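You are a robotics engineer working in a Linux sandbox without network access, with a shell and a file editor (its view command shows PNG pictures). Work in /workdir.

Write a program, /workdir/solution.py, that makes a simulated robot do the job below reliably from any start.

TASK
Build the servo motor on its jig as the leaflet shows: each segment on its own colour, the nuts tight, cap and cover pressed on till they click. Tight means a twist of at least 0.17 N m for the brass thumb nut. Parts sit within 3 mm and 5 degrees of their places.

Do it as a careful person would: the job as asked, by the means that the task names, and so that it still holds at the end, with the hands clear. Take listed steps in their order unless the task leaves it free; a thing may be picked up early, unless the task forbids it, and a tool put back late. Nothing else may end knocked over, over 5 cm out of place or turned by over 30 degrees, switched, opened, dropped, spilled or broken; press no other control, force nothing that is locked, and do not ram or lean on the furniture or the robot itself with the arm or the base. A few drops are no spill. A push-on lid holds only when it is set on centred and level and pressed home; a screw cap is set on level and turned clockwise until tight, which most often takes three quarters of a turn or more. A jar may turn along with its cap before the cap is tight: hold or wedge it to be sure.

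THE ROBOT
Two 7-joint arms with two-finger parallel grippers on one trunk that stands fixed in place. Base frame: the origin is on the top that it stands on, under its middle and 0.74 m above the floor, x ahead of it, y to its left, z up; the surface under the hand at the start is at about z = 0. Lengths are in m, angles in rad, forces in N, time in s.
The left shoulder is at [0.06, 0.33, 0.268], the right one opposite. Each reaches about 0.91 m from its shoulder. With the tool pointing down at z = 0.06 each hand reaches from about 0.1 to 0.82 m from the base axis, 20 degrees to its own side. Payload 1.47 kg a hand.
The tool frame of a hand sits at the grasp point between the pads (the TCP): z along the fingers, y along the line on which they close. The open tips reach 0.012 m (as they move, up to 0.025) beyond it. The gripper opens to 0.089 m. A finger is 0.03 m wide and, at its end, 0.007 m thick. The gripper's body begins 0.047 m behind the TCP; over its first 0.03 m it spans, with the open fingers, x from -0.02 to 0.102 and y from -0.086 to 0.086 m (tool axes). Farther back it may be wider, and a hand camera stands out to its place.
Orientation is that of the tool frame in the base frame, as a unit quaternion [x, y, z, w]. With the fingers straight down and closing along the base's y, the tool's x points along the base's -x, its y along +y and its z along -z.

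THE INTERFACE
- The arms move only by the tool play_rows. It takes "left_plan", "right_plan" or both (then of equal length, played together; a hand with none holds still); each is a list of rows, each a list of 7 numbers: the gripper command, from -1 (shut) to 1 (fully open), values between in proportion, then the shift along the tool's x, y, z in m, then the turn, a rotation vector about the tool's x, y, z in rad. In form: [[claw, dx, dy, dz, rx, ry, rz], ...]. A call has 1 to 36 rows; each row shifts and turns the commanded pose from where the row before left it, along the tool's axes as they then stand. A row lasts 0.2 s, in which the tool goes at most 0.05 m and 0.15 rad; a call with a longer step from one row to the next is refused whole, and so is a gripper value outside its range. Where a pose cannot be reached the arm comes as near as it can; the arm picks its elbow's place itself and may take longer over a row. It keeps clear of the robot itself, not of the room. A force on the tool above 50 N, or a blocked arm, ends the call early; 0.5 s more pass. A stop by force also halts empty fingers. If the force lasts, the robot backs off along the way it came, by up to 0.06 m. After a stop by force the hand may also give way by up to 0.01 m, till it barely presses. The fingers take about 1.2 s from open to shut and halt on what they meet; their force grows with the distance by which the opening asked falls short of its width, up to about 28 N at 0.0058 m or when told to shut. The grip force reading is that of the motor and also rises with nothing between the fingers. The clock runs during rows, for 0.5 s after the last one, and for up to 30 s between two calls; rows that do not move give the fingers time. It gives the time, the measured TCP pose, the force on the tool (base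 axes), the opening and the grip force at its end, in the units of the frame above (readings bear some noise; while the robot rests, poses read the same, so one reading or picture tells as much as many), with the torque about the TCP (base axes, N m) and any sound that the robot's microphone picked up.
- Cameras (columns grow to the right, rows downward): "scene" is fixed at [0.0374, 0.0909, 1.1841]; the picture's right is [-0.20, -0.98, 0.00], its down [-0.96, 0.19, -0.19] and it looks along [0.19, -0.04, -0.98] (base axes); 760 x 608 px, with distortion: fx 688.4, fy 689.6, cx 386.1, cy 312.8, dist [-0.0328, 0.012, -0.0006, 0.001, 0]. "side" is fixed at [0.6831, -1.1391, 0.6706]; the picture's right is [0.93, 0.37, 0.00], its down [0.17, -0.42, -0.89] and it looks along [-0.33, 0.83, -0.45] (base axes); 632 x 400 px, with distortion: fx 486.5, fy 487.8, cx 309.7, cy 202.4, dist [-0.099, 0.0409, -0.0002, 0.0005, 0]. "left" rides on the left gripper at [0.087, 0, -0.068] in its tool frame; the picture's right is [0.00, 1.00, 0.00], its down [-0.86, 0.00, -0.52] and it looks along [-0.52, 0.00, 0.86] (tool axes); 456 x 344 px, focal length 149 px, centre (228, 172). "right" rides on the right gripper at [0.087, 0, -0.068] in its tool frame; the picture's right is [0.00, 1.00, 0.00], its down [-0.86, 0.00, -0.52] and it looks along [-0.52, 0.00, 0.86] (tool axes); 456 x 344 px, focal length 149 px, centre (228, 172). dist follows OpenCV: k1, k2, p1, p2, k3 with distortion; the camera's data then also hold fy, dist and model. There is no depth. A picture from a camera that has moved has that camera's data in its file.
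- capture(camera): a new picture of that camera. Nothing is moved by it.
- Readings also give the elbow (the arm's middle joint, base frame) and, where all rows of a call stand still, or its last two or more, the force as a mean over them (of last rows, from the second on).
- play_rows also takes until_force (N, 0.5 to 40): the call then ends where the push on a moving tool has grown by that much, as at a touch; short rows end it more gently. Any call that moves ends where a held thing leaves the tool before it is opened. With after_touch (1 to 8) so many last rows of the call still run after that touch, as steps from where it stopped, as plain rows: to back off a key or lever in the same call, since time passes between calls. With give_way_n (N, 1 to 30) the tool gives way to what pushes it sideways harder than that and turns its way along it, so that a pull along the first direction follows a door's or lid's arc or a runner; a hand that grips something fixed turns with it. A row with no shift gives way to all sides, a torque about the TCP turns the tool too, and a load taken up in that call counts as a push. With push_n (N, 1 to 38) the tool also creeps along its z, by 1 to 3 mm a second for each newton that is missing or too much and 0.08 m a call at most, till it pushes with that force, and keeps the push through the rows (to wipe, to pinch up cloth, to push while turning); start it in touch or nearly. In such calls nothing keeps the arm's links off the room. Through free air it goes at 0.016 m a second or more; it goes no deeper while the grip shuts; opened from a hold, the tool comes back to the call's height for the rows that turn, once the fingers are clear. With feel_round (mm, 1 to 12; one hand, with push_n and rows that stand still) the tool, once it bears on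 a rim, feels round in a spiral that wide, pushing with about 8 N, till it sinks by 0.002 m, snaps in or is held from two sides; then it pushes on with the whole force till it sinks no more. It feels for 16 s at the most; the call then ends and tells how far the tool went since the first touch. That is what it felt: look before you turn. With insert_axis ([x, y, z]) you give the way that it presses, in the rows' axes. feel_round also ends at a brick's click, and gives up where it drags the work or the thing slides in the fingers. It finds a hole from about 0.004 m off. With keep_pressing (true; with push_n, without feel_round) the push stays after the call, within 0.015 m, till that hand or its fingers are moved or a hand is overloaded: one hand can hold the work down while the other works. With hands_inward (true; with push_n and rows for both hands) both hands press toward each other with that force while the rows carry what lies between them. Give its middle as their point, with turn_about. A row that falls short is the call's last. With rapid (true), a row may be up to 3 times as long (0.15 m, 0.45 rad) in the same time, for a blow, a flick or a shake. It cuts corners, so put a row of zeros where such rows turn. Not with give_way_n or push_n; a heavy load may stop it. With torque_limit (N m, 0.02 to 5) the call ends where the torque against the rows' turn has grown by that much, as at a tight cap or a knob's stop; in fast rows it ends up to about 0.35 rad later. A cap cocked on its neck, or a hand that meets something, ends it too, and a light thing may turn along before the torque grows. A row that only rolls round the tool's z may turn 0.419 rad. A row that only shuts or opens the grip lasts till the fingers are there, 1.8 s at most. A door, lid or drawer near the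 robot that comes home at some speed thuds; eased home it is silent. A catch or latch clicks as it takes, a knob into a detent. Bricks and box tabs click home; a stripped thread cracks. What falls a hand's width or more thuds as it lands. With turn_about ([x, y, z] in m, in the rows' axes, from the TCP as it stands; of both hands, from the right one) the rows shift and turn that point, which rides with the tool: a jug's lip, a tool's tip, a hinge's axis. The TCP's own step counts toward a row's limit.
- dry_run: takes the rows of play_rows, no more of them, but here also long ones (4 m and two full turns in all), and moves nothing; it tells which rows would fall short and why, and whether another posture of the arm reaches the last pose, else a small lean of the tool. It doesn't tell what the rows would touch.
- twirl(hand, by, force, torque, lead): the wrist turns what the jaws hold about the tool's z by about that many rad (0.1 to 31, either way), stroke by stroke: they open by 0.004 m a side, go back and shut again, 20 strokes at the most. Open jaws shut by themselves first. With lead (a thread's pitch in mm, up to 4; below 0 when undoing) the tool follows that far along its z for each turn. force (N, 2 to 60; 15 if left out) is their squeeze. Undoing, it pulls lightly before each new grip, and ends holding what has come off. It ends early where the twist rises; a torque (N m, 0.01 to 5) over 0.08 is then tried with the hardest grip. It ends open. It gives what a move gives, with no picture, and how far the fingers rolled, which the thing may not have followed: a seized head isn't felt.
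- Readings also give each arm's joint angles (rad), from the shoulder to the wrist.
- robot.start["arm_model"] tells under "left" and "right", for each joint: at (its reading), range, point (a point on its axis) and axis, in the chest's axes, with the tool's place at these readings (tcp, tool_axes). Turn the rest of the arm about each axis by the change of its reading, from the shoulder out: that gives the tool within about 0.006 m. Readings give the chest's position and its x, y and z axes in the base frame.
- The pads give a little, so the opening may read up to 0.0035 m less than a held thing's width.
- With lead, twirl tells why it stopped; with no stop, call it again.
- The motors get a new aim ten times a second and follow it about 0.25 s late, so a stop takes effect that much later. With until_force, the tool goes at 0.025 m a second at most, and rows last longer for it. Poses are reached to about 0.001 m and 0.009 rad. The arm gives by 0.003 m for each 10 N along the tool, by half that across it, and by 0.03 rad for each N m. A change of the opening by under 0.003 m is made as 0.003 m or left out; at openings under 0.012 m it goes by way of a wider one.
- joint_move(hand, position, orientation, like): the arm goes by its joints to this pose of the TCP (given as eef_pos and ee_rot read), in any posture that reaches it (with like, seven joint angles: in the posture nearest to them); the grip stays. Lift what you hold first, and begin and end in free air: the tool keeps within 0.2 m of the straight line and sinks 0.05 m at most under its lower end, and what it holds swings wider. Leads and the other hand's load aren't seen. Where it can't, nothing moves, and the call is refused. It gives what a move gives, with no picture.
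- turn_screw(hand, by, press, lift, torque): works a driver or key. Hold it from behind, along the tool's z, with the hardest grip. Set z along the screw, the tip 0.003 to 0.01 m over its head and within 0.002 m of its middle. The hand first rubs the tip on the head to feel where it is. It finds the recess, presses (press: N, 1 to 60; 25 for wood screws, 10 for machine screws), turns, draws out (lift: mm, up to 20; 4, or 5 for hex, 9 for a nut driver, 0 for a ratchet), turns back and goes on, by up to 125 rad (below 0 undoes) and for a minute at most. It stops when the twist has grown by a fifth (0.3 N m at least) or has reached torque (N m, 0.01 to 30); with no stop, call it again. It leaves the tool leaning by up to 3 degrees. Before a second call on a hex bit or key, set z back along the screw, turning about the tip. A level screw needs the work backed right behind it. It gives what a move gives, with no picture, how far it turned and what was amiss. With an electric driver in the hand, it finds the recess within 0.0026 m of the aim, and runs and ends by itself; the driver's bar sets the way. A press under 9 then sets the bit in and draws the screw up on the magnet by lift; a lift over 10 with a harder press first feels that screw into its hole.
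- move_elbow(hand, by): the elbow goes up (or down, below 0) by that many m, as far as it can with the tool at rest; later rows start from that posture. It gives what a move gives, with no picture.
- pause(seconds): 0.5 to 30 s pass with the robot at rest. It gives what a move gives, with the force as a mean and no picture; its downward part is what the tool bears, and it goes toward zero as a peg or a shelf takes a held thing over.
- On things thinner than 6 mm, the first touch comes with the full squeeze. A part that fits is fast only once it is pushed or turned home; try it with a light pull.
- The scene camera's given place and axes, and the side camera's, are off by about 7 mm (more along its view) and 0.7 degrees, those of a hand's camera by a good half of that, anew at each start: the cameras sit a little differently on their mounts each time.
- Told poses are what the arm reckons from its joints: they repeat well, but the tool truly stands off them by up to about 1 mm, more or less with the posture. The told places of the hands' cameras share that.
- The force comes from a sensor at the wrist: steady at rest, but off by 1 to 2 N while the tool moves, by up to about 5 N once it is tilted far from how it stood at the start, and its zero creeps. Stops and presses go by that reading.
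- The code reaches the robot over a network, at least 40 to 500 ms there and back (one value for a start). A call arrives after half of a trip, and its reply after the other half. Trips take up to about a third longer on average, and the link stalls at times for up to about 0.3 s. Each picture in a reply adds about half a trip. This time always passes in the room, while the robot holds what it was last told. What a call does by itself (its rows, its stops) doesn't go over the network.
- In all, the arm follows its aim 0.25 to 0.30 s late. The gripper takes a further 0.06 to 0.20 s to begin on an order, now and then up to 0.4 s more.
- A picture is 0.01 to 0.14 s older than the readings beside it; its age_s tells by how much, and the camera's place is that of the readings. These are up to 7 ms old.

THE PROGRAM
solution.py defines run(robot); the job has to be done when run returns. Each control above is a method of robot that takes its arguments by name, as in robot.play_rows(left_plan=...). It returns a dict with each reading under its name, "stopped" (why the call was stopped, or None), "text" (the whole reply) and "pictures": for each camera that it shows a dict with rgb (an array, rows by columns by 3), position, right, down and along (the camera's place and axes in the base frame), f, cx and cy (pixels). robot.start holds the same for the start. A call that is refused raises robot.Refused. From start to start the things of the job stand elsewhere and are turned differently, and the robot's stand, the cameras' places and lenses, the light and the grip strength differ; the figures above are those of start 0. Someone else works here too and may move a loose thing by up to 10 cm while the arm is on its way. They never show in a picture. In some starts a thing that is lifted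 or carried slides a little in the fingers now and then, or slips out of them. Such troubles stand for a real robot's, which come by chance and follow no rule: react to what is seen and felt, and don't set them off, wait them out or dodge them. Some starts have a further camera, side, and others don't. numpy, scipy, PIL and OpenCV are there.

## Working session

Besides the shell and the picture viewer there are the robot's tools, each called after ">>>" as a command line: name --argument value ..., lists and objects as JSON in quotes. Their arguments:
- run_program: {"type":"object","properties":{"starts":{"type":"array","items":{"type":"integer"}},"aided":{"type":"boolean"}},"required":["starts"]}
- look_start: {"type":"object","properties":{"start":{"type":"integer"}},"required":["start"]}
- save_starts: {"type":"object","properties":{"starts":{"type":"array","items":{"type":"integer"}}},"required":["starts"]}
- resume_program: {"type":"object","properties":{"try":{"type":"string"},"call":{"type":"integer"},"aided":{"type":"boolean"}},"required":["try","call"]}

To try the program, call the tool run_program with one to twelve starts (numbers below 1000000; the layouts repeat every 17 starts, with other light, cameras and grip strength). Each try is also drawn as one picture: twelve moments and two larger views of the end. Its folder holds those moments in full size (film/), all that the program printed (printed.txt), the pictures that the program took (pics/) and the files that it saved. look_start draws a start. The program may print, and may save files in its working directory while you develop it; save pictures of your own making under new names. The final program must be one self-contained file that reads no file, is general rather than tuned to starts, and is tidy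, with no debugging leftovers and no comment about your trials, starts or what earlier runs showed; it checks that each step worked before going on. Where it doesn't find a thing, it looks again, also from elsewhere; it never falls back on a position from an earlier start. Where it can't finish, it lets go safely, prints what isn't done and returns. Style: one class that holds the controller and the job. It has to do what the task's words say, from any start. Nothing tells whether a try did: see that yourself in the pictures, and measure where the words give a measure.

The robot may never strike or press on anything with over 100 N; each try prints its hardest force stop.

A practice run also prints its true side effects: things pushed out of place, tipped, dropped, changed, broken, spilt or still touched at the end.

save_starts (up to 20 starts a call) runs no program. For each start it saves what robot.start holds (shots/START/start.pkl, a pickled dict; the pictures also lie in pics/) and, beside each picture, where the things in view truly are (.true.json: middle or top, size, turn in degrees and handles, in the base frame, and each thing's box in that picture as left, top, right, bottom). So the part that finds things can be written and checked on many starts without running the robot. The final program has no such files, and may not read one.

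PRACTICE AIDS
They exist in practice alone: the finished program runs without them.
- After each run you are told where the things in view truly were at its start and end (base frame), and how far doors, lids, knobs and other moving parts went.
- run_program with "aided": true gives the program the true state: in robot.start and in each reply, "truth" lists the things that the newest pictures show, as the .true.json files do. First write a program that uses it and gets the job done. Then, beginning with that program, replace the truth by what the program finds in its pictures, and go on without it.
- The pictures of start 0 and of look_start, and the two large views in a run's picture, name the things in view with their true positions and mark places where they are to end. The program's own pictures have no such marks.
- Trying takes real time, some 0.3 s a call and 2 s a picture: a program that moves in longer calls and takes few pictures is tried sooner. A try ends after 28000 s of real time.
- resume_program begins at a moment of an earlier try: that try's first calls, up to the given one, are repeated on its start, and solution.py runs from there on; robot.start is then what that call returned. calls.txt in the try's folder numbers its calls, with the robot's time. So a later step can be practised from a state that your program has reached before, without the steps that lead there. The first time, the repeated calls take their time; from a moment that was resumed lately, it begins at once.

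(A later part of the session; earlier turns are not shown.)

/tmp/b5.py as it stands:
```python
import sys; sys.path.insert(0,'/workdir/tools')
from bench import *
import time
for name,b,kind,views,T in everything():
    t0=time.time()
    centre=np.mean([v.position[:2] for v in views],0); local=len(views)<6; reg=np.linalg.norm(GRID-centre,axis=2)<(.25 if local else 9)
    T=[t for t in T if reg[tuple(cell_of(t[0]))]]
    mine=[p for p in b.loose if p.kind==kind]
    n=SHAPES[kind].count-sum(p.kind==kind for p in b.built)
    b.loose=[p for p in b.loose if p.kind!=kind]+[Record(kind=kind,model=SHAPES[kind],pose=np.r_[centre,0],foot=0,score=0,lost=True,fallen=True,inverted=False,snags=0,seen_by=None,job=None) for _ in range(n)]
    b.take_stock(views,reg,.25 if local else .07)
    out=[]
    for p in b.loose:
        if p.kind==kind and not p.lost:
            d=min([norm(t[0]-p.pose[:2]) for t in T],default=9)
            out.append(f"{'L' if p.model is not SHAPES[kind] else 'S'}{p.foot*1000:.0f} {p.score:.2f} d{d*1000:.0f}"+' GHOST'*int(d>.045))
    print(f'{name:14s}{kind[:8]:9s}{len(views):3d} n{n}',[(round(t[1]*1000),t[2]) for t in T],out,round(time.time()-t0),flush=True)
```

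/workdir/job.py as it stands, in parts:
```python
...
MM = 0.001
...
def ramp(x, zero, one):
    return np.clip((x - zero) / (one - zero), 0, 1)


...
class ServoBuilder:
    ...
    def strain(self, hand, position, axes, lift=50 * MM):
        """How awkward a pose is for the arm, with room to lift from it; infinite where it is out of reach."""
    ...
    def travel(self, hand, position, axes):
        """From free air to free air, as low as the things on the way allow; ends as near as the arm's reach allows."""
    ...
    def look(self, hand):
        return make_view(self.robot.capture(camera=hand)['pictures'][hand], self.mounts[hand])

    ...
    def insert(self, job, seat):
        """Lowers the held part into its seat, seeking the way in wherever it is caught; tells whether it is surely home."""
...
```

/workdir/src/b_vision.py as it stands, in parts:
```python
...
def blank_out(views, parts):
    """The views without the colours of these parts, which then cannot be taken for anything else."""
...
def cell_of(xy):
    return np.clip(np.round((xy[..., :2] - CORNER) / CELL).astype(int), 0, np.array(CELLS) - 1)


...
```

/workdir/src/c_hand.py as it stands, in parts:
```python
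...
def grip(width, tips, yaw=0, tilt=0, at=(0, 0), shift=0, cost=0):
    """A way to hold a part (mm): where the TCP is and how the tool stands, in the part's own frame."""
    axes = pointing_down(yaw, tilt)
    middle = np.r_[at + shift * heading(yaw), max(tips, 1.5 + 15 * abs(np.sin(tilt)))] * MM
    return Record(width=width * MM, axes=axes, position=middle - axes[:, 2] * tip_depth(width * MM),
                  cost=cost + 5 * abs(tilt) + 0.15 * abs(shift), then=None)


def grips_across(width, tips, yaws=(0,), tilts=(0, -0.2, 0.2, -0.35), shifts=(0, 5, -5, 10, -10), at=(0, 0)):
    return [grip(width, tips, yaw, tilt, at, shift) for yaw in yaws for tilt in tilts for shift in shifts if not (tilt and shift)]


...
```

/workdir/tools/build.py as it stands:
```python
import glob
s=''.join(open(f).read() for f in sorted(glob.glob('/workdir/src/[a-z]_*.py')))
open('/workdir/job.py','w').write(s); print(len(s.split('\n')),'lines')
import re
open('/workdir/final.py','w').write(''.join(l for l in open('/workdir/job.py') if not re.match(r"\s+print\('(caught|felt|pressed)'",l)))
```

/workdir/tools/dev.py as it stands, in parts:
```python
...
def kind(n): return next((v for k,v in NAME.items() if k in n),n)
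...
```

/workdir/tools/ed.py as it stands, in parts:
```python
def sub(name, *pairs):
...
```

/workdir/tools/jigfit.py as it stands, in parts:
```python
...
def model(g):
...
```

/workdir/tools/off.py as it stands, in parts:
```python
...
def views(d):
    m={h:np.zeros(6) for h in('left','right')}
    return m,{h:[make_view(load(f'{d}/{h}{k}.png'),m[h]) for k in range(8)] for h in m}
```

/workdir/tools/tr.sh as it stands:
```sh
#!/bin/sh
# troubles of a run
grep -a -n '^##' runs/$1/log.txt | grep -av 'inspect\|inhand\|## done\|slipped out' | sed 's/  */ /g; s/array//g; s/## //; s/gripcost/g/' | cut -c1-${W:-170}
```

```bash
cd /workdir; cat tools/b5.py; echo ------; cat tools/b5r.py; echo -----; cat tools/wrapper.py; echo ----; cat tools/dev.py; nproc
```

```text
"""search benchmark: best right / close / ghost score (raw>credited) per recorded search"""
import sys; sys.path.insert(0,'/workdir/tools')
from bench import *
import time
half=int(sys.argv[1]); res=[]
for name,b,kind,views,T in everything(lambda d:int(d[-1])%2==half and (len(sys.argv)<3 or re.search(sys.argv[2],d))):
    if not views or not T and kind!='nut': continue
    t0=time.time()
    centre=np.mean([v.position[:2] for v in views],0); local=len(views)<7; reg=np.linalg.norm(GRID-centre,axis=2)<(.25 if local else 9)
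    if not any(p.kind==kind and p.lost for p in b.loose):
        mine=[p for p in b.loose if p.kind==kind]
        if mine: min(mine,key=lambda p:match(views,p.model,p.pose[None],True)[0] if reg[tuple(cell_of(p.pose))] else .1).lost=True
        else: b.loose.append(Record(kind=kind,model=SHAPES[kind],pose=np.r_[centre,0],foot=0,score=0,lost=True,fallen=True,inverted=False,snags=0,seen_by=None,job=None))
    b.misses=[]; S=[]
    def credit(t,b=b):
        c=ServoBuilder.credit(b,t); S.append((t.kind,t.model is not SHAPES[t.kind],t.foot,t.pose,t.score,c,float(b.from_plate(t.pose)))); return c
    b.credit=credit; b.take_stock(views,reg,.05)
    res.append((name,kind,len(views),[t for t in T if reg[tuple(cell_of(t[0]))]],S,time.time()-t0))
pickle.dump(res,open(f'/tmp/b5_{half}.pkl','wb'))
------
import pickle,numpy as np,sys
for name,kind,n,T,S,t in sorted(pickle.load(open('/tmp/b5_0.pkl','rb'))+pickle.load(open('/tmp/b5_1.pkl','rb')),key=lambda r:r[0]):
    S=[s for s in S if s[0]==kind]; near=lambda s:min([np.linalg.norm(t[0]-s[3][:2]) for t in T],default=9)<(.065 if kind=='rotor' else .03)
    f=lambda s:f"{'SL'[s[1]]}{s[2]*1000:<3.0f} {s[4]:.2f}>{s[5]:.2f}" if s else '-'*14
    r=max([s for s in S if near(s)],key=lambda s:s[5],default=None); g=max([s for s in S if not near(s)],key=lambda s:s[5],default=None)
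    if kind=='nut' and not r: continue
    if len(sys.argv)>1 or (T and (not r or r[5]<.4 or r[2]>0)) or g and g[5]>.2 and kind!='nut': print(f'{name:14s}{kind[:6]:7s}{n:2d}',f(r),'ghost',f(g),g and (g[3][:2]*1000).round().astype(int).tolist(),[(round(t[1]*1000),t[2]) for t in T],round(t))
-----
import sys; sys.path.insert(0,'/workdir/tools'); import dev
def run(robot): dev.main(robot)
----
"""dev wrapper: logs calls and (aided) truth comparisons"""
import sys,time,json,pickle,traceback,re
sys.path[:0]=['/workdir','/workdir/tools']
import numpy as np, cv2, shutil
shutil.copy('/workdir/job.py','job_used.py')
import job
from job import *
np.set_printoptions(precision=1,suppress=True,linewidth=220)
LIMIT=6000; T0=time.time(); LOG=open('log.txt','w',buffering=1); OUT=[]
def log(*a): print(*a,file=LOG)
def say(*a): log('##',*a); OUT.append(' '.join(map(str,a)))
job.print=say
NAME={'bearing':'bearing','yellow':'yellow segment','green':'green segment','red stator':'red segment','bus ring':'ring','housing':'housing','rotor':'rotor','shield':'shield','seal':'seal','spacer':'spacer','pulley':'pulley','nut':'nut','cover':'cover','cap':'cap'}
def kind(n): return next((v for k,v in NAME.items() if k in n),n)
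def tpose(t):
    k=kind(t['name']); c=np.array(t['centre'][:2]); y=t['yaw']*DEG
    if k=='shield': y+=np.pi/2; c=c-0.0087*heading(y)
    if k=='cover': y+=np.pi/2
    return np.r_[c,y]
class Proxy:
    def __init__(s,r): s.r=r; s.start=r.start; s.Refused=r.Refused; s.n=0; s.truth=[]
    def __getattr__(s,name):
        f=getattr(s.r,name)
        def g(**k):
            s.n+=1
            if time.time()-T0>LIMIT: raise TimeoutError('dev limit')
            try: o=f(**k)
            except s.r.Refused as e: log(s.n,name,'REFUSED',e,{a:np.round(b,3).tolist() if a!='hand' else b for a,b in k.items() if 'plan' not in a}); raise
            if name=='capture':
                t=o.get('truth',[]); s.truth=t['things'] if isinstance(t,dict) else t; s.pic=o['pictures']; log(s.n,'capture',k['camera']); return o
            if name=='dry_run': log(s.n,name,o['text']); return o
            h=k.get('hand') or ('left' if 'left_plan' in k else 'right')
            R=Rotation.from_quat(o[h+'_ee_rot']).as_matrix()
            ex=[l for l in o['text'].split('\n') if not l.startswith(('left_','right_','chest','t:','stops so','stopped','left joints','right joints','head pan'))]
            log(s.n,f"t={o['t']:.0f}",name[:5],h[0],np.array(o[h+'_eef_pos'])*1000,f"y={yaw_of(R)/DEG:.0f} w={o[h+'_grip_width']*1000:.1f} F={o[h+'_wrist_force']}",
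                {a:b for a,b in k.items() if a in('until_force','push_n','feel_round','by','torque')} or '',np.round(o[h+'_joint angles'],1).tolist() if name=='joint_move' else '',f'[{time.time()-T0:.0f}]',re.sub(r'; the commanded.*|stopped in | \((left|right) hand\)','',o['stopped'] or '').replace('the force on the tool changed by as much as was asked','TOUCH'),*ex)
            return o
        return g
class Dev(ServoBuilder):
    peek=True; n=0
    def true(s,k,near,hand=None,name=None):
        if hand:
            p=s.robot.capture(camera=hand)['pictures'][hand]
            if name: s.save(p,name,hand)
        c=[t for t in s.robot.truth if kind(t['name'])==k and (k!='nut' or name=='slip' or norm(np.array(t['centre'][:2])-near[:2])<.03)]
        return min(c,key=lambda t:norm(np.array(t['centre'][:len(near)])-near)) if c else None
    def save(s,p,name,hand):
        name=f'{s.robot.n:04d}_{name}'.replace(' ','_'); cv2.imwrite(name+'.png',p['rgb'][:,:,::-1])
        P,R=s.pose(hand); j={k:(x.tolist() if hasattr(x,'tolist') else x) for k,x in p.items() if k!='rgb'}|dict(tcp=P.tolist(),axes=R.tolist(),mount=s.mounts[hand].tolist(),hand=hand,truth=s.robot.truth,width=s.width(hand),jig=s.jig[hand].tolist() if hand in s.jig else None)
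        if s.held: j|=dict(kind=s.held.part.kind,gp=s.held.grip.position.tolist(),ga=s.held.grip.axes.tolist())
        json.dump(j,open(name+'.json','w'))
    def look(s,hand):
        v=super().look(hand); s.save(s.robot.pic[hand],'look',hand); s.lastlook=s.robot.n; return v
    def get_bearings(s):
        super().get_bearings()
        log('## jig',{h:(j*[1000,1000,1/DEG]) for h,j in s.jig.items()},{h:m*1000 for h,m in s.mounts.items()},s.colours,len(s.loose),'parts')
    def inspect(s,hand,part,yaw):
        p0=part.pose.copy()
        try: super().inspect(hand,part,yaw)
        finally:
            t=s.true(part.kind,part.pose[:2]); ly=part.model is not SHAPES[part.kind]
            if part.fallen or ly: log('## fallen',part.kind,'call',s.lastlook,'lying' if ly else 'inverted' if part.inverted else 'upright',part.pose*[1000,1000,1/DEG],'foot',round(part.foot*1000),'LOST'*bool(part.lost),'true',t and (np.array(t['centre'])*1000,t['tilt'],t['yaw']))
            elif t: log('## inspect',part.kind,hand,'shift',(part.pose-p0)[:2]*1000,'err',(part.pose-tpose(t))[:2]*1000,round(wrap(part.pose[2]-tpose(t)[2])/DEG,1) if SHAPES[part.kind].period else '',t['tilt'])
    def take_stock(s,views,region,least):
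        lost={p.kind for p in s.loose if p.lost}; t=time.time(); super().take_stock(views,region,least)
        if lost: log('## stock',len(views),[(p.kind,'L'*(p.model is not SHAPES[p.kind]),(p.pose[:2]*1000).round().tolist(),round(p.foot*1000),round(p.score,2),'LOST'*bool(p.lost)) for p in s.loose if p.kind in lost],round(time.time()-t))
    def drag(s,way):
        say('drag',way.part.kind,way.hand,round(way.cost,1)); log('##   from',way.part.pose[:2]*1000,'to',way.seat[:2]*1000); super().drag(way)
    def hemmed_in(s,hand,yaw):
        r=super().hemmed_in(hand,yaw); log('## hemmed',r); return r
    def tip(s,way):
        log('## tip',way.part.kind,way.hand,round(way.cost,1),s.now[way.hand+'_joint angles']); super().tip(way); log('   joints',s.now[way.hand+'_joint angles'])
    def inhand(s,tag):
        h=s.held.hand; P,R=s.pose(h); k=s.held.part.kind; g=s.held.grip
        c=P+R@((np.array([0,0,SHAPES[k].top/2])-g.position)@g.axes)
        t=s.true(k,c,h,tag+'_'+k)
        if t and s.held.part.model is SHAPES[k] and abs(g.axes[2,2])>.85:
            e=(np.r_[tpose(t)[:2],t['centre'][2]]-c)@R*1000; log('##',tag,k,'inhand err',e,'tilt',t['tilt'])
            if norm(e)>2.2 or t['tilt']>2: OUT.append(f"[{tag} {k} {e} tilt {t['tilt']}]")
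    def take(s,way):
        log('## take',way.part.kind,way.hand,'cost',round(way.cost,1),'gripcost',round(way.grip.cost,1),'seat',way.seat*[1000,1000,1/DEG])
        super().take(way)
        s.t_take=s.now['t']
        if s.peek and not way.part.fallen: s.inhand('grasp')
    def come_down(s,hand,position,axes,*a,**k):
        r=super().come_down(hand,position,axes,*a,**k)
        if s.peek and s.held and position[2]-s.held.grip.position[2]>.03: s.inhand('over')
        return r
    def note(s,hand,reply,aim=None):
        held=s.held
        try: return super().note(hand,reply,aim)
        except RuntimeError:
            P=s.pose(hand)[0]; say(f"SLIP {held.part.kind} after {s.now['t']-getattr(s,'t_take',0):.0f}s foot {(P[2]-held.grip.position[2])*1000:.0f} d_jig {norm(P[:2]-s.jig[hand][:2])*1000:.0f}")
            if s.peek:
                t=s.true(held.part.kind,P[:2],hand,'slip')
                if t: say('->',(np.array(t['centre'])-np.r_[P[:2],0])*1000,'tilt',t['tilt'])
            raise
    drops=()
    def carry(s,position,axes):
        h=s.held.hand
        if len(s.built) in s.drops and s.from_plate(position)<0:
            s.drops.remove(len(s.built)); s.rise(h); poses=s.route(h,position,axes); k=max(1,int(len(poses)*s.rng.uniform(.6,1)))
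            for b in range(0,k,MOST_ROWS): s.follow(h,poses[b:min(k,b+MOST_ROWS)])
            held,old=s.held,s.opening[h]; s.held=None; s.set_opening(h,held.grip.width+10*MM); s.now=s.robot.pause(seconds=1); s.held=held; say('TEST DROP'); s.set_opening(h,old)
        super().carry(position,axes)
    def put_down(s,seat):
        OUT.append(f'[put down {s.held.part.kind}]'); super().put_down(seat)
    def fit(s,j):
        log('## ==== STEP',j.kind,'call',s.robot.n); 
        try: pickle.dump({k:v for k,v in s.__dict__.items() if k not in('robot','room','now','background') and not callable(v)},open(f'state_{s.robot.n:04d}.pkl','wb'))
        except Exception as e: log('nopickle',e)
        super().fit(j)
        if s.peek:
            p=s.built[-1]; t=s.true(p.kind,np.r_[p.pose[:2],p.foot],s.active,'done_'+p.kind)
            if t:
                e=(tpose(t)-p.pose)[:2]*1000; dz=(t['foot_top_z'][0]-j.foot)*1000; log('## done',j.kind,e,'dz',round(dz),'tilt',t['tilt'])
                if norm(e)>2.5 or abs(dz)>1.5 or t['tilt']>2: OUT.append(f"[done {j.kind} {e} dz {dz:.0f} tilt {t['tilt']}]")
    def map_room(s,heights):
        super().map_room(heights); np.save('heights.npy',heights.astype('f2'))
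def main(robot,body=lambda b:b.run(),peek=True):
    t=time.time(); b=Dev(Proxy(robot)); b.peek=peek and 'truth' in robot.start
    import os; n=int(os.getcwd().split('start')[-1]); b.rng=np.random.default_rng(n)
    if 6000<n<7000: b.drops=set(b.rng.choice(20,4,replace=False).tolist())
    try: body(b)
    except Exception: log(traceback.format_exc()); OUT.append('EXC '+traceback.format_exc()[-260:])
    OUT[:]=[o for o in OUT if not o.startswith(('caught','felt')) and 'slipped out' not in o]
    print(' | '.join(OUT)[-300:]); print('built',len(b.built),'calls',b.robot.n,'sim',b.now['t'],'real',round(time.time()-t))
def restore(b,d,n):
    st=pickle.load(open(f'/workdir/runs/{d}/state_{n:04d}.pkl','rb')); b.__dict__.update(st); b.map_room(np.load(f'/workdir/runs/{d}/heights.npy').astype('f4')); b.robot.n=n

def job_for(b,kind):
    if kind.endswith('segment'): return b.segment_step(b.colours.index(kind.split()[0]),[])
    return next(j for j in [FIRST_BEARING]+UP_TO_NUTS+AFTER_NUTS if j.kind==kind)
def cycle(b,j,tips=9):
    """the program's own loop, stopped when the part is ready for the jig or after so many tips"""
    for _ in range(9):
        way=b.checked_way(j)
        if norm(way.seat[:2]-b.seat_pose(way.hand,j,0)[:2])<MM: return way
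        if not way.grip.width: b.drag(way); continue
        b.take(way)
        if way.grip.then: b.tip(way); tips-=1
        b.put_down(way.seat); b.rise(way.hand)
        if not tips: return way

def flip(b,kind):
    """really turns a part upside down by two tips"""
    j=job_for(b,kind); p=b.best_way([q for q in b.loose if q.kind==kind and not q.fallen],j).part
    p.fallen=p.inverted=True; p.seen_by=None; old=job.shows_underside; job.shows_underside=lambda v,q:q.model is SHAPES[q.kind]; keep=[q for q in b.loose if q.kind==kind and q is not p]
    for q in keep: q.fallen=False
    try:
        b.do(cycle,b,j,1); job.shows_underside=old; p=next(q for q in b.loose if q.kind==kind and q.fallen)
        def ins(hand,part,yaw):
            Dev.inspect(b,hand,part,yaw)
            if kind=='nut' and part.model is not SHAPES[kind]: part.pose[2]+=np.pi
        b.inspect=ins; b.do(cycle,b,j,1)
    finally: job.shows_underside=old; b.__dict__.pop('inspect',None)
    return j
2
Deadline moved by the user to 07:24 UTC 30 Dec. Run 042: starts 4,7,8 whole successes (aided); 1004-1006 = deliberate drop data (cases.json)
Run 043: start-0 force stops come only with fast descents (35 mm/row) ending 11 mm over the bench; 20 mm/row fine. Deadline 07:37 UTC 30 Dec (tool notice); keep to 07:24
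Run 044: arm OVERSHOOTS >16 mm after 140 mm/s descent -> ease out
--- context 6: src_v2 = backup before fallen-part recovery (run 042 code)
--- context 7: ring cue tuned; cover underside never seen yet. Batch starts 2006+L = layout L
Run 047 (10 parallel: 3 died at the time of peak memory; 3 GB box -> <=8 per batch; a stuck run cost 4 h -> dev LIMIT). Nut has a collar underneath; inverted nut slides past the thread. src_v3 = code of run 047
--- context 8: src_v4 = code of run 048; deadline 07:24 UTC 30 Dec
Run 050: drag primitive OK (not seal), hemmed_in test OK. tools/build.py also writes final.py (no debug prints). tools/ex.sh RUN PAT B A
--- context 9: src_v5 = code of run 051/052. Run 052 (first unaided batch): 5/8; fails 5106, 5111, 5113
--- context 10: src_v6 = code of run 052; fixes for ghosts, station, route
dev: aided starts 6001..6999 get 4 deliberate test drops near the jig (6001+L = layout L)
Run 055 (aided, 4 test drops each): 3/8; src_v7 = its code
```

```bash
cd /workdir; python3 - <<'E'
import sys; sys.path.insert(0,'/workdir/tools'); from ed import sub
sub('e', "            rest = blank_out(views, [part for part in settled if part.foot + part.model.top > foot + 5 * MM])\n",
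"            rest = blank_out(views, [part for part in settled if part.foot + part.model.top > foot + 5 * MM or not part.foot or part.kind in lost])\n",
"""            score *= 0.5 + ramp(self.room[tuple(cell_of(thing.pose))][0], 0, 18 * MM) / 2
        return score
""",
"""            score *= 0.5 + ramp(self.room[tuple(cell_of(thing.pose))][0], 0, 18 * MM) / 2
        return score * (1 - ramp(thing.foot, 0, 80 * MM) / 2)
""",
"""            if self.strain(hand, position, axes, -10 * MM) < np.inf:
                self.travel(hand, position, axes)
                views.append(self.look(hand))
        return views
""",
"""            if self.strain(hand, position, axes, -10 * MM) < np.inf:
                with suppress(self.robot.Refused):
                    self.travel(hand, position, axes)
                    views.append(self.look(hand))
        return views
""")
sub('a', "import itertools\n", "import itertools\nfrom contextlib import suppress\n")
E
python3 tools/build.py; cat tools/bench.py | head -60; (python3 tools/b5.py 0 > /tmp/b0.log 2>&1 &) ; (python3 tools/b5.py 1 > /tmp/b1.log 2>&1 &)
```

```text
1639 lines
"""all recorded searches for lost parts, with truth"""
import sys,re,glob,pickle,os; sys.path[:0]=['/workdir','/workdir/tools']
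os.chdir("/tmp"); import rep,un,dev,job; del job.print
from job import *
np.set_printoptions(precision=2,suppress=True,linewidth=200)
def fix(ps):
    for p in ps:
        p.model=SHAPES[p.kind] if abs(p.model.top-SHAPES[p.kind].top)<1e-6 and len(p.model.outline)==len(SHAPES[p.kind].outline) else SHAPES[p.kind].lying
        p.snags=0
    return ps
def cases():
    for f in sorted(glob.glob('/workdir/runs/04[78]*/log.txt')+glob.glob('/workdir/runs/05[15-9]*/log.txt')+glob.glob('/workdir/runs/06*/log.txt')):
        d=f.split('/')[-2]; n=0; step=None; seen=set()
        for l in open(f):
            if l[0].isdigit(): n=int(l.split()[0])
            m=re.match(r'## ==== STEP (.*) call (\d+)',l)
            if m: step=m[1],int(m[2])
            m=re.match(r'## stock (\d+) ',l)
            if m and step and os.path.exists(f'/workdir/runs/{d}/state_{step[1]:04d}.pkl'):
                fs=[x for x in rep.looks(d) if int(x.split('/')[-1][:4])<=n][-int(m[1]):]
                kind=step[0]; T={}
                for x in fs:
                    for t in rep.meta(x)['truth']:
                        if dev.kind(t['name'])==kind: T[tuple(t['centre'])]=t
                key=(kind,len(fs)>5,tuple(sorted(T)))
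                if key in seen: continue
                seen.add(key); yield d,n,kind,fs,step[1],list(T.values())
def setup(d,call):
    st=pickle.load(open(f'/workdir/runs/{d}/state_{call:04d}.pkl','rb'))
    b=ServoBuilder(Record(start=pickle.load(open(f"/workdir/shots/{int(d.split('start')[1])%17}/start.pkl",'rb')),Refused=KeyError))
    b.jig,b.mounts,b.loose,b.built=st['jig'],st['mounts'],fix(st['loose']),fix(st['built']); b.map_room(np.load(f'/workdir/runs/{d}/heights.npy').astype('f4')); return b
BG={}
def background(d):
    if d not in BG:
        BG.clear(); BG[d]=blank_out(rep.builder(d)[1],fix(pickle.load(open(sorted(glob.glob(f'/workdir/runs/{d}/state_*.pkl'))[0],'rb'))['loose']))
    return BG[d]
def everything(pick=lambda d:True):
    for d,n,kind,fs,call,T in cases():
        if not pick(d): continue
        b=setup(d,call); b.background=background(d); views=[rep.load(f,b.mounts) for f in fs]
        T=[t for t in T if not any(p.kind==kind and norm(p.pose[:2]-t['centre'][:2])<.006 and abs(p.foot-t['foot_top_z'][0])<.004 for p in b.built)]
        yield f'{d[:3]}_{d[9:]}_{n}',b,kind,views,[(dev.tpose(t)[:2],t['foot_top_z'][0],t['tilt']) for t in T]
    for d,kind,sets in (('052_start5113','yellow segment',[(288,298,(.45,-.042),0,90),(393,448,(.45,-.042),0,90)]),
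        ('052_start5106','yellow segment',[(318,328,(.34,-.09),.028,25),(398,409,(.345,-.12),.012,70),(432,444,(.345,-.157),0,80),(512,524,(.346,-.169),0,90),(547,558,(.346,-.169),0,90),(564,614,(.346,-.169),0,90)]),
        ('052_start5111','nut',[(613,672,(.174,-.33),0,0)])):
        if not pick(d): continue
        b=un.ubuilder(d); jobs=[FIRST_BEARING]+[b.segment_step(k,[]) for k in range(6)]+UP_TO_NUTS[:7]*(kind=='nut')
        for j in jobs:
            pose=b.seat_pose('left',j,j.yaws[0]); p=next(p for p in b.loose if p.kind==j.kind); b.loose=others(b.loose,p)
            if j.kind==kind!='nut' and (pose[1]-b.jig['left'][1]>0)==('5113' in d): continue
            p.pose,p.foot,p.job=pose,j.foot,j; b.built.append(p)
        b.loose=[p for p in b.loose if p.kind!=kind]; b.used=None
        for a,c,xy,z,t in sets: yield f'{d[9:]}_{a}',b,kind,un.V(b,d,a,c),[(np.array(xy),z,t)]
```

```bash
cd /workdir; ls runs | grep 055; grep -n "tip\|stopped\|force on the tool" runs/055_start6014/log.txt | grep -v TOUCH | head -20
```

```text
055_start6001
055_start6006
055_start6007
055_start6009
055_start6012
055_start6014
055_start6015
055_start6016
530:## tip rotor left 0.3 [1.265, 0.438, -0.211, 2.251, -0.942, 0.974, 2.56]
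1492:## tip pulley right 0.3 [-1.578, 0.295, 0.237, 2.56, 0.813, 1.087, -2.82]
1633:## tip cap left 3.3 [0.351, 0.417, 0.264, 2.194, 0.675, 0.84, 0.78]
1636:1335 t=2982 play_ l [340.7 -16.4  54.6] y=-139 w=15.9 F=[0.1, -0.6, 0.6]   [2999] row 13: the force on the tool passed its limit at 50 N (the readings are from after the stop)
1637:## the left arm was stopped: stopped in row 13 (left hand): the force on the tool passed its limit at 50 N (the readings are from after the stop); the commanded pose is now the measured one
```

```bash
cd /workdir; sed -n 1605,1645p runs/055_start6014/log.txt | cut -c1-220; grep "## jig" runs/055_start6014/log.txt | cut -c1-250
```

```text
1309 capture right
1310 t=2927 joint r [329.9  11.5 200.4] y=102 w=40.7 F=[0.1, 0.9, -0.2]  [0.8, -0.1, 0.1, 2.2, 0.0, 1.0, 2.3] [2951] 
1311 capture right
1312 t=2932 joint r [339.  -51.4 200.4] y=-86 w=40.7 F=[0.0, 0.9, 0.0]  [0.8, -0.2, -0.1, 2.4, -0.0, 1.0, -0.9] [2955] 
1313 capture right
1314 t=2936 joint r [368.4 -23.3 200.3] y=-6 w=40.7 F=[0.1, 1.0, -0.1]  [0.8, -0.1, -0.1, 2.2, -0.0, 1.0, -2.3] [2957] 
1315 capture right
## stock 5 [('cap', 'L', [350.0, -5.0], 0, np.float32(0.84), '')] 1
1316 t=2942 joint r [263.1  -3.8 200.1] y=179 w=40.7 F=[0.0, 1.0, -0.3]  [1.0, -0.3, 0.1, 2.4, 0.0, 1.0, 1.0] [2964] 
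1317 t=2944 play_ r [262.7  -4.   70.9] y=180 w=40.7 F=[-0.1, 0.9, -0.2]   [2966] 
1318 capture right
## fallen cap call 1318 lying [351.5  -5.1  43. ] foot 0  true None
1319 t=2948 play_ r [263.4  -4.2 360.5] y=179 w=40.7 F=[0.0, 0.8, -0.3]   [2969] 
1320 t=2951 joint r [ 486.8 -347.6  363.4] y=149 w=40.7 F=[0.0, 1.0, -0.1]  [-0.1, -0.2, 0.0, 1.8, 0.0, 1.5, 0.5] [2971] 
1321 t=2954 joint r [ 272.7 -748.5  360. ] y=117 w=40.7 F=[0.1, 1.5, -0.3]  [-1.0, -0.0, -0.1, 1.7, 0.0, 1.5, -0.0] [2973] 
1322 t=2956 joint l [489.3 350.5 361.2] y=-150 w=0.0 F=[-0.1, -0.7, 0.3]  [0.2, -0.2, -0.2, 1.8, 0.0, 1.5, 0.5] [2975] 
1323 t=2958 joint l [263.3   0.1 359.9] y=177 w=0.0 F=[-0.1, -1.0, 0.6]  [1.0, -0.3, 0.0, 2.0, 0.0, 1.5, 1.0] [2976] 
1324 t=2962 play_ l [264.6  -1.2  70.8] y=177 w=0.0 F=[0.0, -0.6, 0.7]   [2979] 
1325 capture left
## fallen cap call 1325 lying [352.  -6.  41.] foot 0  true None
## take cap left cost 3.3 gripcost 3.1 seat [352.  -6.  41.]
1326 t=2964 play_ l [264.6  -1.1  70.7] y=177 w=25.9 F=[-0.2, -0.7, 0.6]   [2981] 
1327 t=2966 play_ l [264.7  -1.1  96.4] y=177 w=25.9 F=[-0.2, -0.7, 0.7]   [2982] 
1328 t=2968 joint l [369.2   7.8  95.2] y=-139 w=25.9 F=[-0.4, -0.6, 0.7]  [0.3, 0.3, 0.2, 2.2, 0.6, 1.0, 0.9] [2984] 
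1329 t=2970 play_ l [368.7   8.   65.9] y=-139 w=25.9 F=[-0.2, -0.6, 0.8]   [2985] 
1330 t=2972 play_ l [369.   8.  51.] y=-139 w=25.9 F=[-0.3, -0.7, 0.6] {'until_force': 6}  [2986] 
1331 t=2974 play_ l [357.6  -2.1  30.7] y=-139 w=25.9 F=[0.0, -0.8, 0.7] {'until_force': 6}  [2987] 
1332 t=2976 play_ l [357.8  -1.9  30.8] y=-139 w=15.9 F=[0.1, -0.8, 0.8]   [2989] 
## tip cap left 3.3 [0.351, 0.417, 0.264, 2.194, 0.675, 0.84, 0.78]
1333 t=2977 play_ l [357.9  -1.7  37.9] y=-139 w=15.9 F=[0.1, -0.7, 0.5]   [2990] 
1334 t=2979 play_ l [357.8  -1.7  56.1] y=-139 w=15.9 F=[-0.2, -0.8, 0.7]   [2992] 
1335 t=2982 play_ l [340.7 -16.4  54.6] y=-139 w=15.9 F=[0.1, -0.6, 0.6]   [2999] row 13: the force on the tool passed its limit at 50 N (the readings are from after the stop)
## the left arm was stopped: stopped in row 13 (left hand): the force on the tool passed its limit at 50 N (the readings are from after the stop); the commanded pose is now the measured one
1336 t=2984 play_ l [340.8 -16.4  61.7] y=-139 w=15.9 F=[-0.2, -0.7, 0.5]   [3002] 
1337 t=2985 play_ l [340.9 -16.3  87.2] y=-139 w=15.9 F=[-0.2, -0.6, 0.4]   [3004] 
1338 play_rows REFUSED row 1 steps farther than a row can; nothing moved {}
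## row 1 steps farther than a row can; nothing moved
1339 play_rows REFUSED row 1 steps farther than a row can; nothing moved {}
## row 1 steps farther than a row can; nothing moved
1340 play_rows REFUSED row 1 steps farther than a row can; nothing moved {}
## row 1 steps farther than a row can; nothing moved
## jig {'right': array([ 340.3, -149.9,    0.3]), 'left': array([ 340.8, -151. ,   -0.1])} {'left': array([-0.4, -0.7,  2.9,  4.4, -2.6, -1.4]), 'right': array([ -1.3,   2.2,  -5.7,  -0.8, -13. ,  -2.4])} ('red', 'yellow', 'green', 'red', 'yellow', '
```

```bash
cd /workdir; for r in 6009 6015 6016 6001; do echo == $r; grep "^## the\|^## no \|^## drag" runs/055_start$r/log.txt | cut -c1-70 | sed 's/ [0-9.-]*$//' | sort | uniq -c | sort -rn | head -6; done; grep -B2 "did not close" runs/05[15]*/log.txt | grep -v "^--" | awk 'NR%3==1' | cut -c1-110 | head -30
```

```text
== 6009
     21 ## drag green segment left
     17 ## drag green segment right
      3 ## no hand can bring the green segment to the jig
      1 ## the yellow segment slipped out of the fingers
      1 ## the yellow segment is not in its place
      1 ## the green segment slipped out of the fingers
== 6015
     13 ## the fingers did not close on the bearing
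     11 ## the bearing is not to be felt where it was seen
      6 ## drag bearing right
      6 ## drag bearing left
      3 ## the right arm was stopped: stopped in row 3 (right hand): the force
      2 ## the bearing slipped out of the fingers
== 6016
     18 ## the housing does not go into its place
      4 ## no hand can take the rotor
      4 ## drag rotor left
      3 ## the rotor is not to be felt where it was seen
      3 ## the rotor is no longer where it was seen
      3 ## drag rotor right
== 6001
     18 ## the fingers met something on their way to the cap
     17 ## drag cap left
      2 ## the nut slipped out of the fingers
      1 ## the spacer slipped out of the fingers
      1 ## the shield does not go into its place
      1 ## the seal slipped out of the fingers
runs/051_start2047/log.txt-79 t=125 play_ l [181.5 -56.8  29.5] y=105 w=0.0 F=[-0.2, 0.2, 0.1]   [147] 
runs/055_start6009/log.txt-83 t=145 play_ l [360.6 410.2  29.4] y=-165 w=0.0 F=[0.5, 0.1, 0.2]   [142] 
runs/055_start6009/log.txt-379 t=738 play_ l [283.6  61.1  62.7] y=68 w=17.6 F=[-0.5, 0.4, 2.9]   [683] 
runs/055_start6012/log.txt-392 t=825 play_ l [519.6 -36.8 102.7] y=15 w=0.0 F=[0.4, 0.8, 0.4]   [766] 
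runs/055_start6012/log.txt-1031 t=2792 play_ l [279.1 178.1  28.2] y=-135 w=33.8 F=[0.1, 0.8, -0.9]   [2786] 
runs/055_start6015/log.txt-119 t=231 play_ r [ 223.1 -102.2   61.8] y=-90 w=0.0 F=[-0.6, 0.3, -0.8]   [221] 
runs/055_start6015/log.txt-158 t=323 play_ l [139.8 109.9  37.9] y=-167 w=0.0 F=[-0.2, -0.2, 0.2]   [308] 
runs/055_start6015/log.txt-239 t=516 play_ r [248.6 -93.4  67.8] y=-105 w=0.0 F=[-0.4, 0.5, -0.2]   [497] 
runs/055_start6015/log.txt-595 t=1245 play_ r [ 274.5 -147.5  133.4] y=176 w=5.3 F=[1.8, -8.6, 2.5]   [1169] 
runs/055_start6015/log.txt-638 t=1344 play_ r [268.9 -77.3 128.4] y=-70 w=0.0 F=[0.0, 0.1, 0.1]   [1250] 
runs/055_start6015/log.txt-677 t=1434 play_ l [ 308.2 -122.6  127.9] y=139 w=0.0 F=[-0.1, -0.3, 0.4]   [1322] 
runs/055_start6015/log.txt-715 t=1529 play_ r [266.  -89.5 128.4] y=-42 w=0.0 F=[-0.1, 0.2, 0.1]   [1399] 
runs/055_start6015/log.txt-760 t=1637 play_ r [ 266.6 -107.3  127.5] y=-157 w=0.0 F=[-0.4, -0.3, 0.2]   [1487]
runs/055_start6015/log.txt-801 t=1732 play_ r [309.1 -84.2 133.6] y=-150 w=0.0 F=[-0.2, -0.1, 0.5]   [1569] 
runs/055_start6015/log.txt-838 t=1818 play_ r [ 226.6 -101.3   66.2] y=0 w=0.0 F=[-0.1, 0.0, 0.1]   [1644] 
runs/055_start6015/log.txt-879 t=1919 play_ l [293.3 -74.3 133.8] y=69 w=0.0 F=[-0.1, -0.1, 0.0]   [1729] 
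runs/055_start6015/log.txt-933 t=2053 play_ r [ 243.9 -108.7  127.3] y=-176 w=0.0 F=[0.3, 0.4, -0.2]   [1851] 
runs/055_start6015/log.txt-972 t=2152 play_ l [ 359.7 -104.8   41.2] y=166 w=19.5 F=[-0.5, 8.7, 3.9]   [1935] 
runs/055_start6016/log.txt-931 t=1527 play_ r [385.2 -43.3  48.8] y=-101 w=0.0 F=[-0.2, -0.1, -0.9]   [1516] 
```

```bash
cd /workdir; W=150 sh tools/tr.sh 055_start6009 | tail -60 | head -45
```

```text
2618:from [302.1 68.1] to [272.1 120.1]
2640:stock 5 [('green segment', 'L', [272.0, 120.0], 30, 0.22, 'LOST')] 3
2698:stock 21 [('green segment', 'L', [304.0, 68.0], 30, 0.23, '')] 10
2702:fallen green segment call 2457 lying [303. 67.6 88.6] foot 30 true (([303., 68., 43.]), 85, 154.0)
2710:fallen green segment call 2464 lying [302.9 68. 89. ] foot 30 true (([303., 68., 43.]), 85, 154.0)
2711:drag green segment right 22.5
2712:from [302.9 68. ] to [272.9 120. ]
2721:no hand can bring the green segment to the jig
2722:==== STEP green segment call 2472
2736:stock 5 [('green segment', 'L', [273.0, 120.0], 30, 0.23, 'LOST')] 1
2799:stock 21 [('green segment', 'L', [305.0, 69.0], 30, 0.23, '')] 7
2803:fallen green segment call 2550 lying [303.3 67.9 87. ] foot 30 true (([303., 68., 43.]), 84, 154.0)
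2811:fallen green segment call 2557 lying [303.6 68.4 87.7] foot 30 true (([303., 68., 43.]), 84, 154.0)
2812:drag green segment right 22.4
2813:from [303.6 68.4] to [273.6 120.4]
2834:stock 5 [('green segment', 'L', [274.0, 120.0], 30, 0.23, 'LOST')] 2
2892:stock 21 [('green segment', 'L', [304.0, 69.0], 30, 0.23, '')] 8
2900:fallen green segment call 2641 lying [302.5 68.2 89.5] foot 30 true (([303., 68., 43.]), 85, 154.0)
2908:fallen green segment call 2648 lying [303.1 67.6 88.8] foot 30 true (([303., 68., 43.]), 85, 154.0)
2909:drag green segment left 22.6
2910:from [303.1 67.6] to [273.1 119.6]
2935:stock 5 [('green segment', 'L', [273.0, 120.0], 30, 0.23, 'LOST')] 2
2997:stock 21 [('green segment', 'L', [306.0, 68.0], 30, 0.25, '')] 9
3005:fallen green segment call 2740 lying [302.6 67.8 90.1] foot 30 true (([303., 67., 43.]), 86, 154.0)
3013:fallen green segment call 2747 lying [303.7 67.4 90. ] foot 30 true (([303., 67., 43.]), 86, 154.0)
3014:drag green segment left 22.6
3015:from [303.7 67.4] to [273.7 119.4]
3039:stock 5 [('green segment', 'L', [303.0, 67.0], 30, 0.25, '')] 2
3043:fallen green segment call 2773 lying [302.8 68.4 89.5] foot 30 true (([303., 68., 43.]), 86, 154.0)
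3051:fallen green segment call 2780 lying [302.4 68.5 88.4] foot 30 true (([303., 68., 43.]), 86, 154.0)
3059:fallen green segment call 2787 lying [302. 69.1 89.6] foot 30 true (([303., 68., 43.]), 86, 154.0)
3060:drag green segment right 22.4
3061:from [302. 69.1] to [272. 121.1]
3081:stock 5 [('green segment', 'L', [272.0, 121.0], 30, 0.25, 'LOST')] 1
3140:stock 21 [('green segment', 'L', [305.0, 69.0], 30, 0.23, '')] 8
3144:fallen green segment call 2867 lying [303.2 67.7 86.7] foot 30 true (([303., 68., 43.]), 84, 154.0)
3152:fallen green segment call 2874 lying [302.5 69.1 88. ] foot 30 true (([303., 68., 43.]), 84, 154.0)
3160:fallen green segment call 2881 lying [303.1 68.8 87.8] foot 30 true (([303., 68., 43.]), 84, 154.0)
3161:drag green segment left 22.5
3162:from [303.1 68.8] to [273.1 120.8]
3187:stock 5 [('green segment', 'L', [273.0, 121.0], 30, 0.23, 'LOST')] 2
3246:stock 21 [('green segment', 'L', [304.0, 69.0], 30, 0.22, '')] 8
3250:fallen green segment call 2966 lying [303.4 68.4 86.8] foot 30 true (([303., 68., 43.]), 85, 157.0)
3258:fallen green segment call 2973 lying [303.6 68.4 87.5] foot 30 true (([303., 68., 43.]), 85, 157.0)
3266:fallen green segment call 2980 lying [303.9 68.1 87.5] foot 30 true (([303., 68., 43.]), 85, 157.0)
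```

```bash
cd /workdir; python3 - <<'E'
import sys; sys.path.insert(0,'/workdir/tools'); from ed import sub
sub('c', """def grips_across(width, tips, yaws=(0,), tilts=(0, -0.2, 0.2, -0.35), shifts=(0, 5, -5, 10, -10), at=(0, 0)):
    return [grip(width, tips, yaw, tilt, at, shift) for""", """def grips_across(width, tips, yaws=(0,), tilts=(0, -0.2, 0.2, -0.35), shifts=(0, 5, -5, 10, -10), at=(0, 0), cost=0):
    return [grip(width, tips, yaw, tilt, at, shift, cost) for""",
("        across = grips_across(2 * radius, max(top / 2 - 8, 2)", "    if kind.endswith('segment'):\n        return (grips_across(18, 31"),
"""        grips = []
        for cost, beside, at_ends in ((0, top / 2 - 8, top - 18), (2, top / 2 - 1, top - 8))[:1 + bool(part.foot)]:
            grips += grips_across(2 * radius, max(beside, 2), (0, np.pi), tilts, (0, 5, -5, 10, -10), cost=cost) * (kind != 'housing')
            grips += grips_across(2 * half, max(at_ends, 2), both_ways, tilts, (0, 6, -6), cost=cost) * (kind != 'rotor')
        return grips
""")
E
sed -n '/^def bench_grips/,/^def tipping/p' src/c_hand.py; cat tools/ed.py
```

```text
def bench_grips(part):
    """All the ways to hold a part that is only being moved about the bench."""
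    kind, tilts, both_ways = part.kind, (0, -0.2, 0.2, -0.35, 0.35, -0.5), np.array([-90, 90]) * DEG
    if part.model is not SHAPES[kind]:
        half, radius, _, top = part.model.blocks[0, 2:] / MM
        grips = []
        for cost, beside, at_ends in ((0, top / 2 - 8, top - 18), (2, top / 2 - 1, top - 8))[:1 + bool(part.foot)]:
            grips += grips_across(2 * radius, max(beside, 2), (0, np.pi), tilts, (0, 5, -5, 10, -10), cost=cost) * (kind != 'housing')
            grips += grips_across(2 * half, max(at_ends, 2), both_ways, tilts, (0, 6, -6), cost=cost) * (kind != 'rotor')
        return grips
    if kind.endswith('segment'):
        return (grips_across(18, 31, both_ways, tilts, (0, 5, -5)) + grips_across(14, 44.5, both_ways, (0,), (0, 5, -5), (-2, 0))
                + [grip(40, 28, yaw, tilt, (3.5, 0), cost=4) for yaw in (0, np.pi) for tilt in tilts])
    if kind == 'cover':
        return grips_across(40, 4, (0, np.pi), tilts) + grips_across(34, 4, both_ways, tilts)
    if kind == 'housing':
        return grips_across(7, 50, (0,), tilts, (0,), (0, 43.3)) + grips_across(7, 50, (0,), tilts, (0,), (0, -43.3))
    if kind == 'shield':
        return grips_across(38.7, 17, ANY_YAW[:8], tilts[:4], (0,))
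    return grips_across(12, 78, (0,), tilts, (0,)) if kind == 'rotor' else grips_across(2 * part.model.radius / MM, 3, (0,), tilts)


def tipping_grips(part):
def sub(name, *pairs):
    import glob
    path=glob.glob(f'/workdir/src/{name}_*.py')[0]; s=open(path).read()
    for a,b in zip(pairs[::2],pairs[1::2]):
        if isinstance(a,tuple):
            assert s.count(a[0])==1,(path,s.count(a[0]),a[0][:80]); i=s.index(a[0]); j=s.index(a[1],i) if a[1] else len(s); s=s[:i]+b+s[j:]
        else:
            assert s.count(a)==1,(path,s.count(a),a[:80]); s=s.replace(a,b)
    open(path,'w').write(s)
```

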